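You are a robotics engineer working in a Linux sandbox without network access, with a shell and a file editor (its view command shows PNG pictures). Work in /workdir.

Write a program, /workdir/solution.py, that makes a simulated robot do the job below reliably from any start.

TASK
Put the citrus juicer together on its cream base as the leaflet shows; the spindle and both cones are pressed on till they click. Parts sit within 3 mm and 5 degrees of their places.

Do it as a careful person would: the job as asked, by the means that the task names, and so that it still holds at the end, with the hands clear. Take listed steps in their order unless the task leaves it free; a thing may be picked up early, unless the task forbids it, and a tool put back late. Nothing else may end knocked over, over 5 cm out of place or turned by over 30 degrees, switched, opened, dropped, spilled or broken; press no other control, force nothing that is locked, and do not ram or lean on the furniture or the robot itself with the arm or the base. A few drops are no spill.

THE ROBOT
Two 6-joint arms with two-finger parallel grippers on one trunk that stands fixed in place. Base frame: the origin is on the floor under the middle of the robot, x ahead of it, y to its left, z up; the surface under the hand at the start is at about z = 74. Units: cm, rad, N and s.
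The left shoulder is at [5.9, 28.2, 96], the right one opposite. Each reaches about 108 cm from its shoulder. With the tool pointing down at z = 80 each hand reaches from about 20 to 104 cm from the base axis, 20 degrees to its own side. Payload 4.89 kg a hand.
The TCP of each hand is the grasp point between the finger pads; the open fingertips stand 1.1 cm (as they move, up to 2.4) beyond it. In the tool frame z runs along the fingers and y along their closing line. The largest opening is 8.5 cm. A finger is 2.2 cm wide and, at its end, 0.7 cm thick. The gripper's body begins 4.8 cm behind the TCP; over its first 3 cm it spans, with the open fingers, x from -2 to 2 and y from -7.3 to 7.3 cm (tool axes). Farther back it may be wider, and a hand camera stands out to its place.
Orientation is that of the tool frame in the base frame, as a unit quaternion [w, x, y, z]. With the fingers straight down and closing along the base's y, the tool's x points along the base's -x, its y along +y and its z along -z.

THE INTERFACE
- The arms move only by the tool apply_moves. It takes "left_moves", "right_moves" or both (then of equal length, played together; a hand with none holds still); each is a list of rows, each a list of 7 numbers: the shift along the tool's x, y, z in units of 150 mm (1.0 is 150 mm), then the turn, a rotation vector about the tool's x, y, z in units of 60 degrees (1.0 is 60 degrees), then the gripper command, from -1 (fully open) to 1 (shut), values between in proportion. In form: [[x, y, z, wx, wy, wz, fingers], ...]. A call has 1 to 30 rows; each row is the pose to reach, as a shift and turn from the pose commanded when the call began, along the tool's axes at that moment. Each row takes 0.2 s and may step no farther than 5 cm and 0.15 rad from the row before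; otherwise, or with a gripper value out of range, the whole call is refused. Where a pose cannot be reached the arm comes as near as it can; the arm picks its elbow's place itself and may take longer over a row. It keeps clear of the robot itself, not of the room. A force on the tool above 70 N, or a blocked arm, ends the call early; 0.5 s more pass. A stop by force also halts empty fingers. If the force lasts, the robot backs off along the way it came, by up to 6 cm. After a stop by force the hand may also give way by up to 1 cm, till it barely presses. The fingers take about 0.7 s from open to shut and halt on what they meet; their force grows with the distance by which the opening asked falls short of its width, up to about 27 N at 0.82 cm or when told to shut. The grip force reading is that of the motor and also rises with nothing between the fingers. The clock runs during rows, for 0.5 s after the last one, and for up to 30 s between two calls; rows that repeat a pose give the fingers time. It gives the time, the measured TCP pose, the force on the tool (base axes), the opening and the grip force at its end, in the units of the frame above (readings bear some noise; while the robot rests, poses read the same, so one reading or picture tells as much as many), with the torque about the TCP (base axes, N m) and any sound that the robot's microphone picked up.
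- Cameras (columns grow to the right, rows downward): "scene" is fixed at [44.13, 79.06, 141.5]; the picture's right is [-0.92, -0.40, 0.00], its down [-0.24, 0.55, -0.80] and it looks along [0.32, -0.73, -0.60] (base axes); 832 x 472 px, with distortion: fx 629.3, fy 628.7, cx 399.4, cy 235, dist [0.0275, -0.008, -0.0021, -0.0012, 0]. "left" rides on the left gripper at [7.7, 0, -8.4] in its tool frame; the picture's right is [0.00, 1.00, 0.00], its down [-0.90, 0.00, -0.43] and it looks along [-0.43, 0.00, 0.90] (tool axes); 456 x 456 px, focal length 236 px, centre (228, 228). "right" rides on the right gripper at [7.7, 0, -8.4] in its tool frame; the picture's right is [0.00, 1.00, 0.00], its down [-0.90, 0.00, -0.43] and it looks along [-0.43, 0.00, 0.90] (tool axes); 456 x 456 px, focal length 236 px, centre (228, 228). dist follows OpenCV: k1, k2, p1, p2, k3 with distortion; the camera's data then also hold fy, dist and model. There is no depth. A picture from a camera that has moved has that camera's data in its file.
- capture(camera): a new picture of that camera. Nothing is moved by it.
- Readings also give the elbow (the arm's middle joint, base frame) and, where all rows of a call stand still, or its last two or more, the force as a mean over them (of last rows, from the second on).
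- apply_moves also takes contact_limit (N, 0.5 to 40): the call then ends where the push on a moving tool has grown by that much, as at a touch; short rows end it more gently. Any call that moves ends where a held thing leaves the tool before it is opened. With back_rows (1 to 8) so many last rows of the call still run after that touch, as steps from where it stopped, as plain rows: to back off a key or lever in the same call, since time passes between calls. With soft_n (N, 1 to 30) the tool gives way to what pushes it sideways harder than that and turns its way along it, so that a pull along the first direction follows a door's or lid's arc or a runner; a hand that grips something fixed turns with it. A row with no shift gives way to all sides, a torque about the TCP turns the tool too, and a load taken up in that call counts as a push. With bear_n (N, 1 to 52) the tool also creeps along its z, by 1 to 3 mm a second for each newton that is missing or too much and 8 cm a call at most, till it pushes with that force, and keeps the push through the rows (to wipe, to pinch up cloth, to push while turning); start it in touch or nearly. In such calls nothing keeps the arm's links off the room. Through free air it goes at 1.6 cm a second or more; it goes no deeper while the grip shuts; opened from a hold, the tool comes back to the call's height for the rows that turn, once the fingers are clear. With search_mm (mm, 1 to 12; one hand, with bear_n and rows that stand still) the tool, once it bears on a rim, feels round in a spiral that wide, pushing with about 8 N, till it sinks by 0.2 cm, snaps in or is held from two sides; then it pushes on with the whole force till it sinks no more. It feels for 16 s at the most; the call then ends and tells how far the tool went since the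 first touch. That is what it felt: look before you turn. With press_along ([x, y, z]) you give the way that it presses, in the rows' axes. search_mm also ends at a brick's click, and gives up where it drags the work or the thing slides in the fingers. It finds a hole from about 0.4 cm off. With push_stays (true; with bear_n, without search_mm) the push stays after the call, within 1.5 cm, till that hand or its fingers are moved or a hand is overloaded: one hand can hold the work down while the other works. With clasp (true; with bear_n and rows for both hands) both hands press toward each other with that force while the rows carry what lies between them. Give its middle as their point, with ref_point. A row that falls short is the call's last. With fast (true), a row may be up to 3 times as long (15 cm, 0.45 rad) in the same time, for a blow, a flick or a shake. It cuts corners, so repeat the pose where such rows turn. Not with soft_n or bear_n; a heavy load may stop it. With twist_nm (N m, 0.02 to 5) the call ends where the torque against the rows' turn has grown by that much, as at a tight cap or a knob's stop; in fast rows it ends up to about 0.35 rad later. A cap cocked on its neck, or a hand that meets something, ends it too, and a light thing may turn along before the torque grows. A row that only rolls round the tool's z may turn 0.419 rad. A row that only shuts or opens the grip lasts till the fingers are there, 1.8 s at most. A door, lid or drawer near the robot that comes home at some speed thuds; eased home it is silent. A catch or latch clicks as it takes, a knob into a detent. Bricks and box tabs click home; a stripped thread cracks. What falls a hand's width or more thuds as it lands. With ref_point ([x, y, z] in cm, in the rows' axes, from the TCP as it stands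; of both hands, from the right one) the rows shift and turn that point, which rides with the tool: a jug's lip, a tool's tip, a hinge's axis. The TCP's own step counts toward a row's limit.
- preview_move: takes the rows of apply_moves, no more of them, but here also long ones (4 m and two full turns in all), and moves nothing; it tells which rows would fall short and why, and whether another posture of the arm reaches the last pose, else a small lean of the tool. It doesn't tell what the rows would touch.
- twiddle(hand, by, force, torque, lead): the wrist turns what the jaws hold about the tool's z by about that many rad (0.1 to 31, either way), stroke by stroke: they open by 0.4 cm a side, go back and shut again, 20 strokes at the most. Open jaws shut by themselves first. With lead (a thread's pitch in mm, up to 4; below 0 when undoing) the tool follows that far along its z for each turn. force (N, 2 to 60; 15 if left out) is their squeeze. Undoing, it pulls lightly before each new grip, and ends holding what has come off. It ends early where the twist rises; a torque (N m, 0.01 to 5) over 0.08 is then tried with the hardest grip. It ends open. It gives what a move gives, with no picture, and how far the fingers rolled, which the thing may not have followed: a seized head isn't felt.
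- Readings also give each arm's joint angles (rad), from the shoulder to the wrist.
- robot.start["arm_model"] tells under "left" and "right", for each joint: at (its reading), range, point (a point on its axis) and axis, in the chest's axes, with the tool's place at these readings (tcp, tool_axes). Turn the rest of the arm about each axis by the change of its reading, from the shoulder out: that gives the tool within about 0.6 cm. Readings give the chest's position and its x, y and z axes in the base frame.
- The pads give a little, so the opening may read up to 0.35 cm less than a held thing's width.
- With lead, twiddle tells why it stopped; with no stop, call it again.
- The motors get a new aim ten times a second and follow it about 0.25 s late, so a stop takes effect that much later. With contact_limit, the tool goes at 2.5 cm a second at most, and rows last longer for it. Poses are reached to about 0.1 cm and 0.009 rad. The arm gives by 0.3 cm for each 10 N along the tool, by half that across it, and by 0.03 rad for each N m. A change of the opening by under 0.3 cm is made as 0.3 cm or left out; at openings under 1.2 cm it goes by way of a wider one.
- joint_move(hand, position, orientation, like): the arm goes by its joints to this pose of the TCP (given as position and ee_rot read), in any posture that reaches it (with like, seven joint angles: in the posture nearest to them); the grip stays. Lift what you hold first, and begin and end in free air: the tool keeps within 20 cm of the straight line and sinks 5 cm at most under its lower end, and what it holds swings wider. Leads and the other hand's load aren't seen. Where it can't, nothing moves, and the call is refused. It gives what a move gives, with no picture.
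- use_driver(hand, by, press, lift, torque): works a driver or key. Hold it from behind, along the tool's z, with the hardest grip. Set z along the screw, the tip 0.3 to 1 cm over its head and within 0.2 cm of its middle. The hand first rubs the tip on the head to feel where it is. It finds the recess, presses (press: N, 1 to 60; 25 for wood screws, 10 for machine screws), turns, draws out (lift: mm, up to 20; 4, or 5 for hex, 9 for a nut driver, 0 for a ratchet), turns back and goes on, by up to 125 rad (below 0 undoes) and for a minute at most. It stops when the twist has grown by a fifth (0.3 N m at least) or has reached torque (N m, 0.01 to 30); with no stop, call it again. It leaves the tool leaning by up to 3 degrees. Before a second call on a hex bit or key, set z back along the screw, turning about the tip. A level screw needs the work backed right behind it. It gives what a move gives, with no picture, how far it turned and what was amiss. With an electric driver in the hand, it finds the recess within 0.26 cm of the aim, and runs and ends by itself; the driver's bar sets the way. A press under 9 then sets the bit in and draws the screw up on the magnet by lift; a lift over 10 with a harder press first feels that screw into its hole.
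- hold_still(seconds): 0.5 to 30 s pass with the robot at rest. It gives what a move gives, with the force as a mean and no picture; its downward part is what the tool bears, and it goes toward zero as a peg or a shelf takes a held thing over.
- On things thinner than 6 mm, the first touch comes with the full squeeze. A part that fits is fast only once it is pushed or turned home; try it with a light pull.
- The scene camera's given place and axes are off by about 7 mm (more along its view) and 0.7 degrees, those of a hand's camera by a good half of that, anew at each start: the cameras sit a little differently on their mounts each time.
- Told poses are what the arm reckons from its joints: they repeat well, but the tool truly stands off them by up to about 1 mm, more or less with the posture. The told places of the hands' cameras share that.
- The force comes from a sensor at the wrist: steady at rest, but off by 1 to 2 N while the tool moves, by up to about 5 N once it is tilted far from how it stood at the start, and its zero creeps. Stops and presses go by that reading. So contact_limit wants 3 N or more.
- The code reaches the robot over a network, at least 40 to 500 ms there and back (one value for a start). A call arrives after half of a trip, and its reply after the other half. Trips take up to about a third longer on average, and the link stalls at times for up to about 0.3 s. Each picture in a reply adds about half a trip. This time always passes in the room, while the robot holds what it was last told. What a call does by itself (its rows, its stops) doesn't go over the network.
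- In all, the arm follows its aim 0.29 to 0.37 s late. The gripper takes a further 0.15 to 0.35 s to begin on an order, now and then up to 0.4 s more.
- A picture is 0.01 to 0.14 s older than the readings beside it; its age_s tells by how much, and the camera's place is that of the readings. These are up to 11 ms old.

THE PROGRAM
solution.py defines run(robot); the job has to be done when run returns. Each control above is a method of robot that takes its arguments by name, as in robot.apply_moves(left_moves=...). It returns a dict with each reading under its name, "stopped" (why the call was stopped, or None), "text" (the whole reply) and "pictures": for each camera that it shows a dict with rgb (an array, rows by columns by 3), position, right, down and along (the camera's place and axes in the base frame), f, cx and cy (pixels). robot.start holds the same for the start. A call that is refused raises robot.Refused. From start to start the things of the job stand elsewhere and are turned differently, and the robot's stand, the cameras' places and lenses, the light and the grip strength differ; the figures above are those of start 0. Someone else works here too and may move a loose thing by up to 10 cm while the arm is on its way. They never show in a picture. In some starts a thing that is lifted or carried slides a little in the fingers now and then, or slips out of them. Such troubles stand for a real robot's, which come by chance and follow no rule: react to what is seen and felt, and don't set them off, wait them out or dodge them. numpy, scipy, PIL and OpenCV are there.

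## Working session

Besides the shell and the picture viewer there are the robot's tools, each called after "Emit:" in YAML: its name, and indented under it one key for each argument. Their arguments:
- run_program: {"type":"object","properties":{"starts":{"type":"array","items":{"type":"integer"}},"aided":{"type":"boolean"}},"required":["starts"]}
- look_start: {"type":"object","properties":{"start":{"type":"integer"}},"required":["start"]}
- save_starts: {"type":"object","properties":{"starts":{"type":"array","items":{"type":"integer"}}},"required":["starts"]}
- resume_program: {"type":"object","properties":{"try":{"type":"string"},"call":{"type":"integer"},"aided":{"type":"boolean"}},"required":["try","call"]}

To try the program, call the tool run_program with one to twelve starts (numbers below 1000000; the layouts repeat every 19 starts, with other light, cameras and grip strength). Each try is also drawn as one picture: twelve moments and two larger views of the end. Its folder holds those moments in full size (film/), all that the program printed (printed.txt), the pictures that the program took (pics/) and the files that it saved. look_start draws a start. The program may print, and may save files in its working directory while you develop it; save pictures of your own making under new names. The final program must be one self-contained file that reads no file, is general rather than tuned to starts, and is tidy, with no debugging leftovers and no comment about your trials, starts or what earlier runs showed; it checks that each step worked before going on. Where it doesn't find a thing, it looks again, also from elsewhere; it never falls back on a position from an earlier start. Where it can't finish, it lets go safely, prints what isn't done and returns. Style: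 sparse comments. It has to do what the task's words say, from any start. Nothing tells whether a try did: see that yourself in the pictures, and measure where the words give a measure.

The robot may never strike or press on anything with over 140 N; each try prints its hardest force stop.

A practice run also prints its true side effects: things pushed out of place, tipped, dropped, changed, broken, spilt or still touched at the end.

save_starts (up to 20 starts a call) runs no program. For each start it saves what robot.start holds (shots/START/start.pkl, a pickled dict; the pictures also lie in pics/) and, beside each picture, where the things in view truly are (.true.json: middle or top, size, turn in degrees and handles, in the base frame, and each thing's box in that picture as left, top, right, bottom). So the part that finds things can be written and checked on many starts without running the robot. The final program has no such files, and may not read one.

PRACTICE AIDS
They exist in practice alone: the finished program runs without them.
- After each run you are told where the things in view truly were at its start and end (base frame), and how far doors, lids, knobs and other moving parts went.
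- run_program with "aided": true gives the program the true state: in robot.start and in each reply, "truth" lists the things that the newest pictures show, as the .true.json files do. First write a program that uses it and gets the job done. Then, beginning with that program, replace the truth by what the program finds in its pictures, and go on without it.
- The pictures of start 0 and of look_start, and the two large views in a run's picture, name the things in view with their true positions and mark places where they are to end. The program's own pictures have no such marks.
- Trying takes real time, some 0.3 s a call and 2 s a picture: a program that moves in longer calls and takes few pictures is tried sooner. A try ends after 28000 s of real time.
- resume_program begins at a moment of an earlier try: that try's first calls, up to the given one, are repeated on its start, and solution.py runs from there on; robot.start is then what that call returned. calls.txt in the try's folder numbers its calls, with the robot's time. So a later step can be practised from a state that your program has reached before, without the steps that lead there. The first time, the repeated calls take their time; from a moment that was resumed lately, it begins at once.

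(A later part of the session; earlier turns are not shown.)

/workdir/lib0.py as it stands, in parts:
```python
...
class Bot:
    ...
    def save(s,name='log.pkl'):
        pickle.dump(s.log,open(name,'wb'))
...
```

```bash
cd /workdir && ls runs/043_start161/film runs/043_start161/pics | tail -60; cat runs/043_start161/printed.txt | tail -40; for d in runs/04[23]_start*; do md5sum $d/solution.py; done | awk '{print $1}' | sort | uniq -c; grep -n "def seated" -A45 solution.py
```

```text
317_left.json
317_left.png
324_left.json
324_left.png
329_right.json
329_right.png
333_right.json
333_right.png
335_right.json
335_right.png
338_right.json
338_right.png
344_right.json
344_right.png
359_right.json
359_right.png
366_left.json
366_left.png
370_left.json
370_left.png
372_left.json
372_left.png
375_left.json
375_left.png
380_left.json
380_left.png
396_left.json
396_left.png
401_right.json
401_right.png
405_right.json
405_right.png
407_right.json
407_right.png
410_right.json
410_right.png
424_left.json
424_left.png
426_left.json
426_left.png
428_left.json
428_left.png
435_right.json
435_right.png
438_right.json
438_right.png
440_right.json
440_right.png
444_right.json
444_right.png
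448_right.json
448_right.png
450_right.json
450_right.png
453_right.json
453_right.png
458_right.json
458_right.png
465_right.json
465_right.png
Trouble with the jug: it slipped out of the hand.
Trouble with the sieve: it is not where it was.
Trouble with the basket: it slipped out of the hand.
Trouble with the lid: it slipped out of the hand.
     20 77f1b8099e133612f284807434b77998
1215:    def seated(self, name):
1216-        """Whether a part is in its place; a little more play is let pass each time it has been taken."""
1217-        pose, tries = self.room.poses[name], sum(part == name for part, _ in self.room.tried)
1218-        off = pose.p - self.room.seat(name).p
1219-        return np.hypot(*off[:2]) < min(0.18 + 0.03 * tries, 0.3) and abs(off[2]) < 0.35 and pose.tilt < 4
1220-
1221-    # Handling
1222-
1223-    def pick(self, name, plan):
1224-        arm, part, poses = plan.arm, PARTS[name], self.room.poses
1225-        arm.grip(part.width + OPENING)
1226-        clear = withdrawal(name, poses[name], poses[name] @ plan.grasp)
1227-        self.travel(arm, poses[name] @ plan.grasp + clear + 3 * UP)
1228-        self.sight(arm, name)
1229-        arm.go(poses[name] @ plan.grasp + clear)
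1230-        self.sight(arm, name)
1231-        arm.go(poses[name] @ plan.grasp + clear)
1232-        arm.go(poses[name] @ plan.grasp, 0.5, contact_limit=5)
1233-        self.sight(arm, name)
1234-        if np.linalg.norm((poses[name] @ plan.grasp).p - arm.pose.p) > 0.15:
1235-            arm.go(poses[name] @ plan.grasp, 0.3, contact_limit=5)
1236-        arm.grip(0)
1237-        if not arm.holds(name) or poses[name].tilt < 45 and abs(arm.gap - part.width) > 0.4:
1238-            raise Mishap("the grip missed")
1239-        held = arm.pose.inverse @ poses[name]
1240-        self.load = Load(name, arm, held - [0, (held @ plan.grasp).p[1], 0], poses[name])
1241-        arm.go(arm.pose + self.room.headroom(poses[name]) * UP, 1.0, contact_limit=8)
1242-
1243-    def bring(self, target):
1244-        """Carries the load over the target and measures how it has slid or swung in the hand."""
1245-        load, room = self.load, self.room
1246-        self.travel(load.arm, target @ load.held.inverse + (room.headroom(target) + 0.5) * UP)
1247-        view, tool, sway = load.arm.look(), load.arm.pose, np.array(PARTS[load.name].sway)
1248-        pads = upright(*tool @ ((fingertip(load.arm.gap) - 0.8) * UP), heading(tool.R[:, 1]) - 90)
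1249-        pose = track(view, load.name, tool @ load.held - 0.9 * UP, [0, 0, 1.6, *4 * sway], [0.07, 0.05, 1, *sway],
1250-                     frame=pads) or tool @ load.held
1251-        load.held, room.poses[load.name] = tool.inverse @ pose, pose
1252-        return view
1253-
1254-    def lower(self, target):
1255-        """Feels the load down, trying round about where it catches, and tells whether it reached the target."""
1256-        arm, part, goal = self.load.arm, PARTS[self.load.name], target @ self.load.held.inverse
1257-        limit = 4 if SHAPES[self.load.name].radius > 5 else 6
1258-        idle, lowest, misses = arm.force, np.inf, 0
1259-        while misses < len(FEELERS):
1260-            aim = goal + FEELERS[misses]
```

View /workdir/runs/043_start161/film.png

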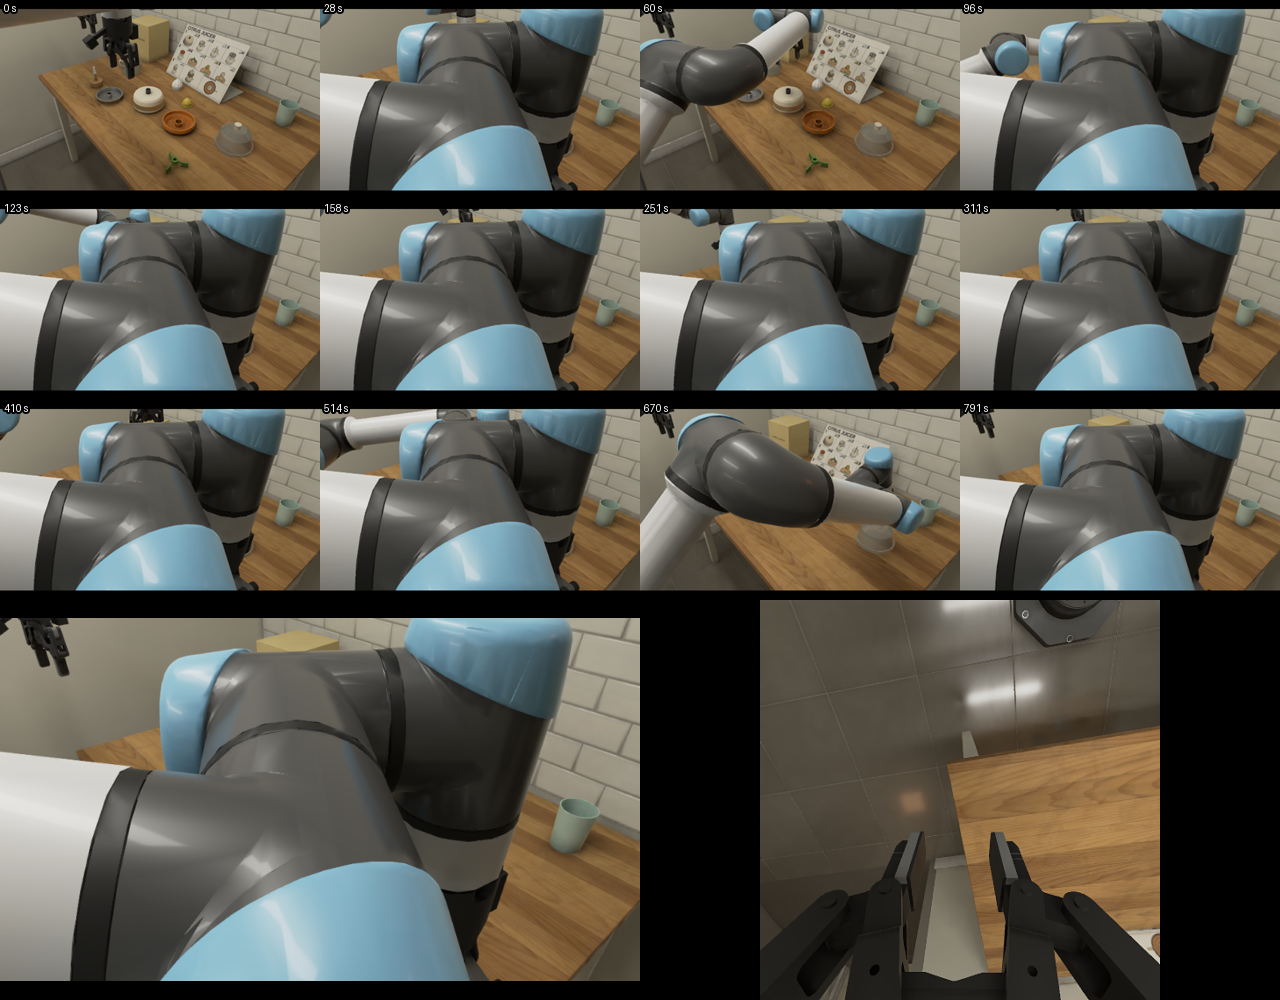

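```bash
cd /workdir && python3 - <<'E'
import glob,os
from PIL import Image, ImageDraw
ds=sorted(glob.glob('runs/04[23]_start*'))
W=330
sheet=Image.new('RGB',(5*W,4*W))
for i,d in enumerate(ds):
    p=sorted([q for q in glob.glob(d+'/pics/*.png') if 'scene' not in q],key=lambda q:int(os.path.basename(q).split('_')[0]))[-1]
    im=Image.open(p).convert('RGB').resize((W,W))
    ImageDraw.Draw(im).text((4,4),d[-3:]+' '+os.path.basename(p),fill=(255,255,0))
    sheet.paste(im,((i%5)*W,(i//5)*W))
sheet.save('tmp/last_sheet.png')
E
for d in runs/04[23]_start*; do echo "== $d"; cat $d/printed.txt; done
```

```text
== runs/042_start148
== runs/042_start149
== runs/042_start150
Trouble with the large cone: it is not where it was.
== runs/042_start151
== runs/042_start152
Trouble with the jug: it slipped out of the hand.
== runs/042_start153
== runs/042_start154
== runs/042_start155
== runs/042_start156
== runs/042_start157
Trouble with the paddle: it slipped out of the hand.
== runs/042_start158
Trouble with the lid: it does not go in.
== runs/042_start159
Trouble with the basket: it is not where it was.
== runs/043_start160
Trouble with the jug: it slipped out of the hand.
Trouble with the jug: it slipped out of the hand.
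Trouble with the jug: it is not where it was.
Trouble with the small cone: it slipped out of the hand.
== runs/043_start161
Trouble with the jug: it slipped out of the hand.
Trouble with the sieve: it is not where it was.
Trouble with the basket: it slipped out of the hand.
Trouble with the lid: it slipped out of the hand.
== runs/043_start162
== runs/043_start163
== runs/043_start164
== runs/043_start165
== runs/043_start166
== runs/043_start167
```

View /workdir/tmp/last_sheet.png

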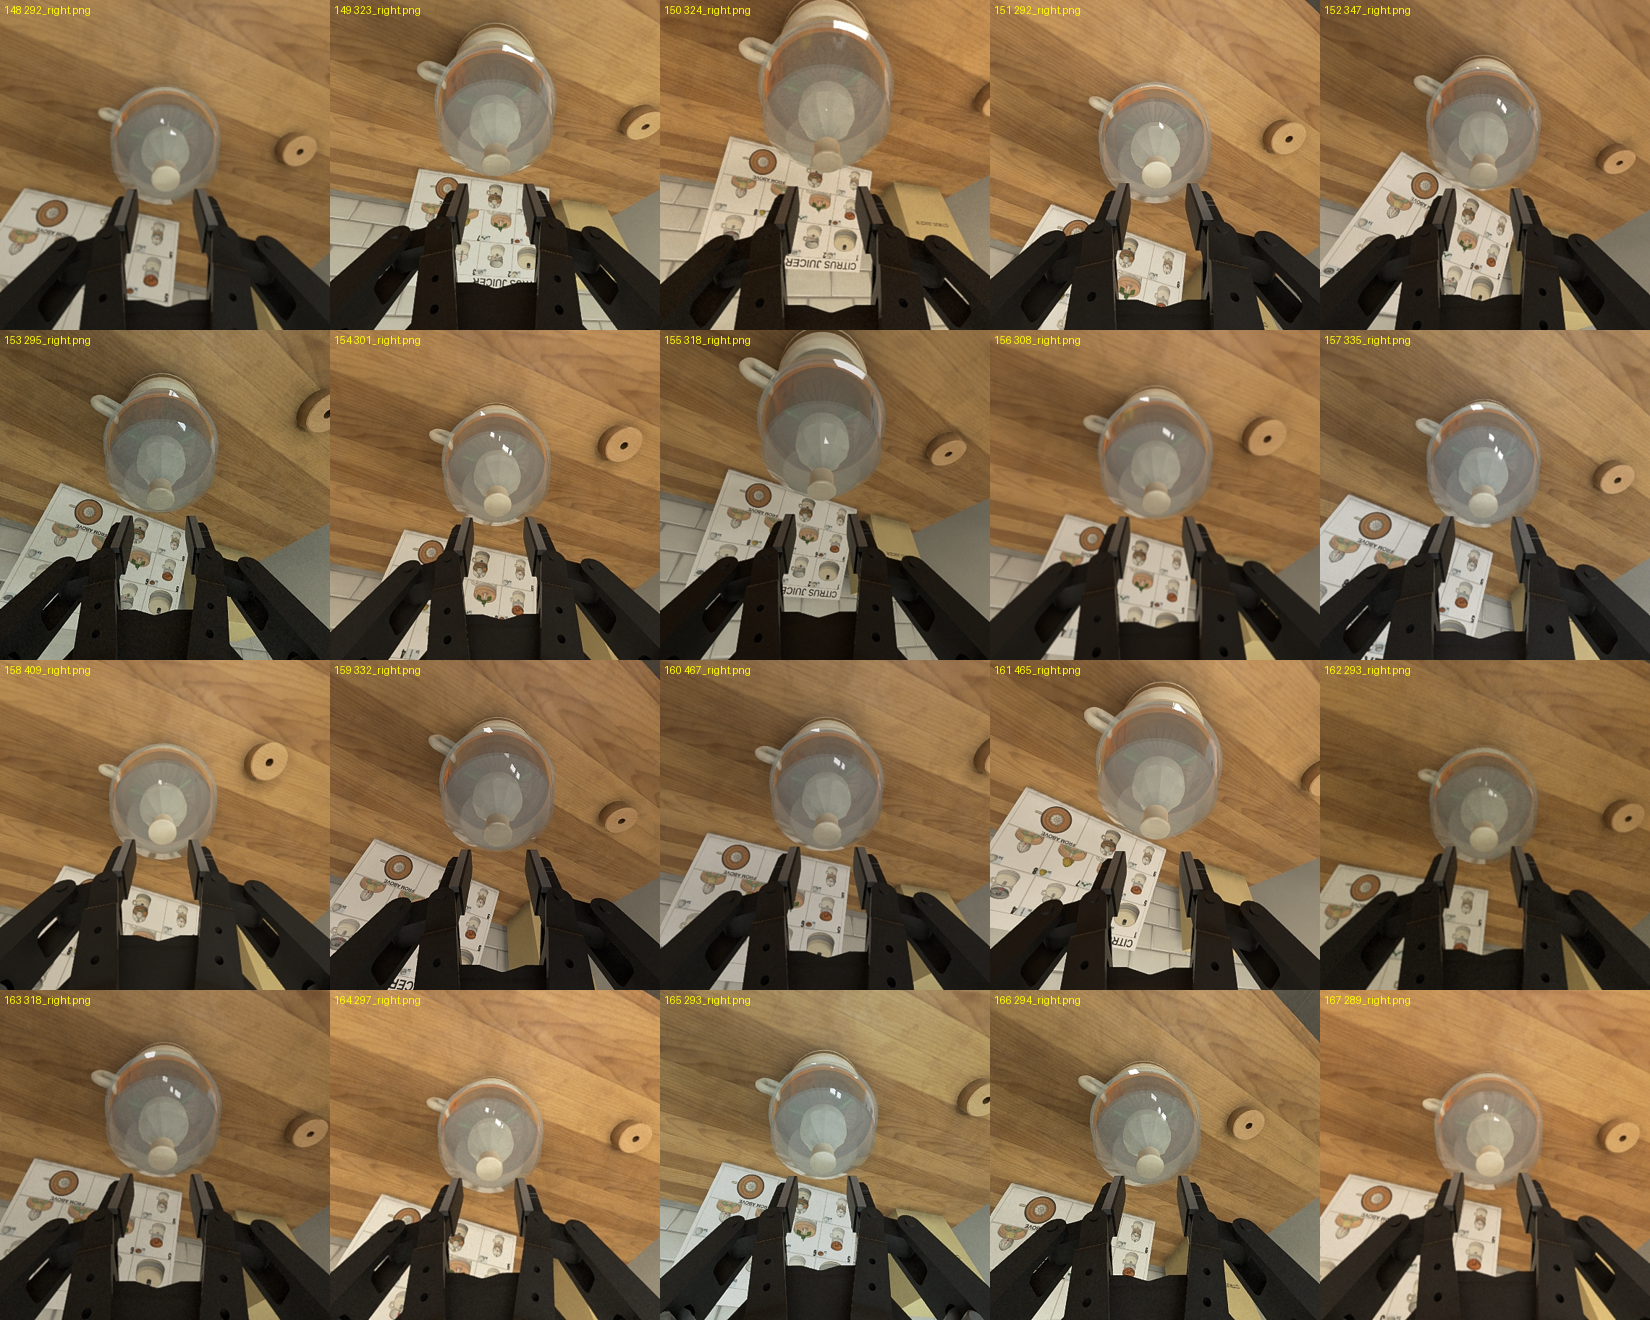

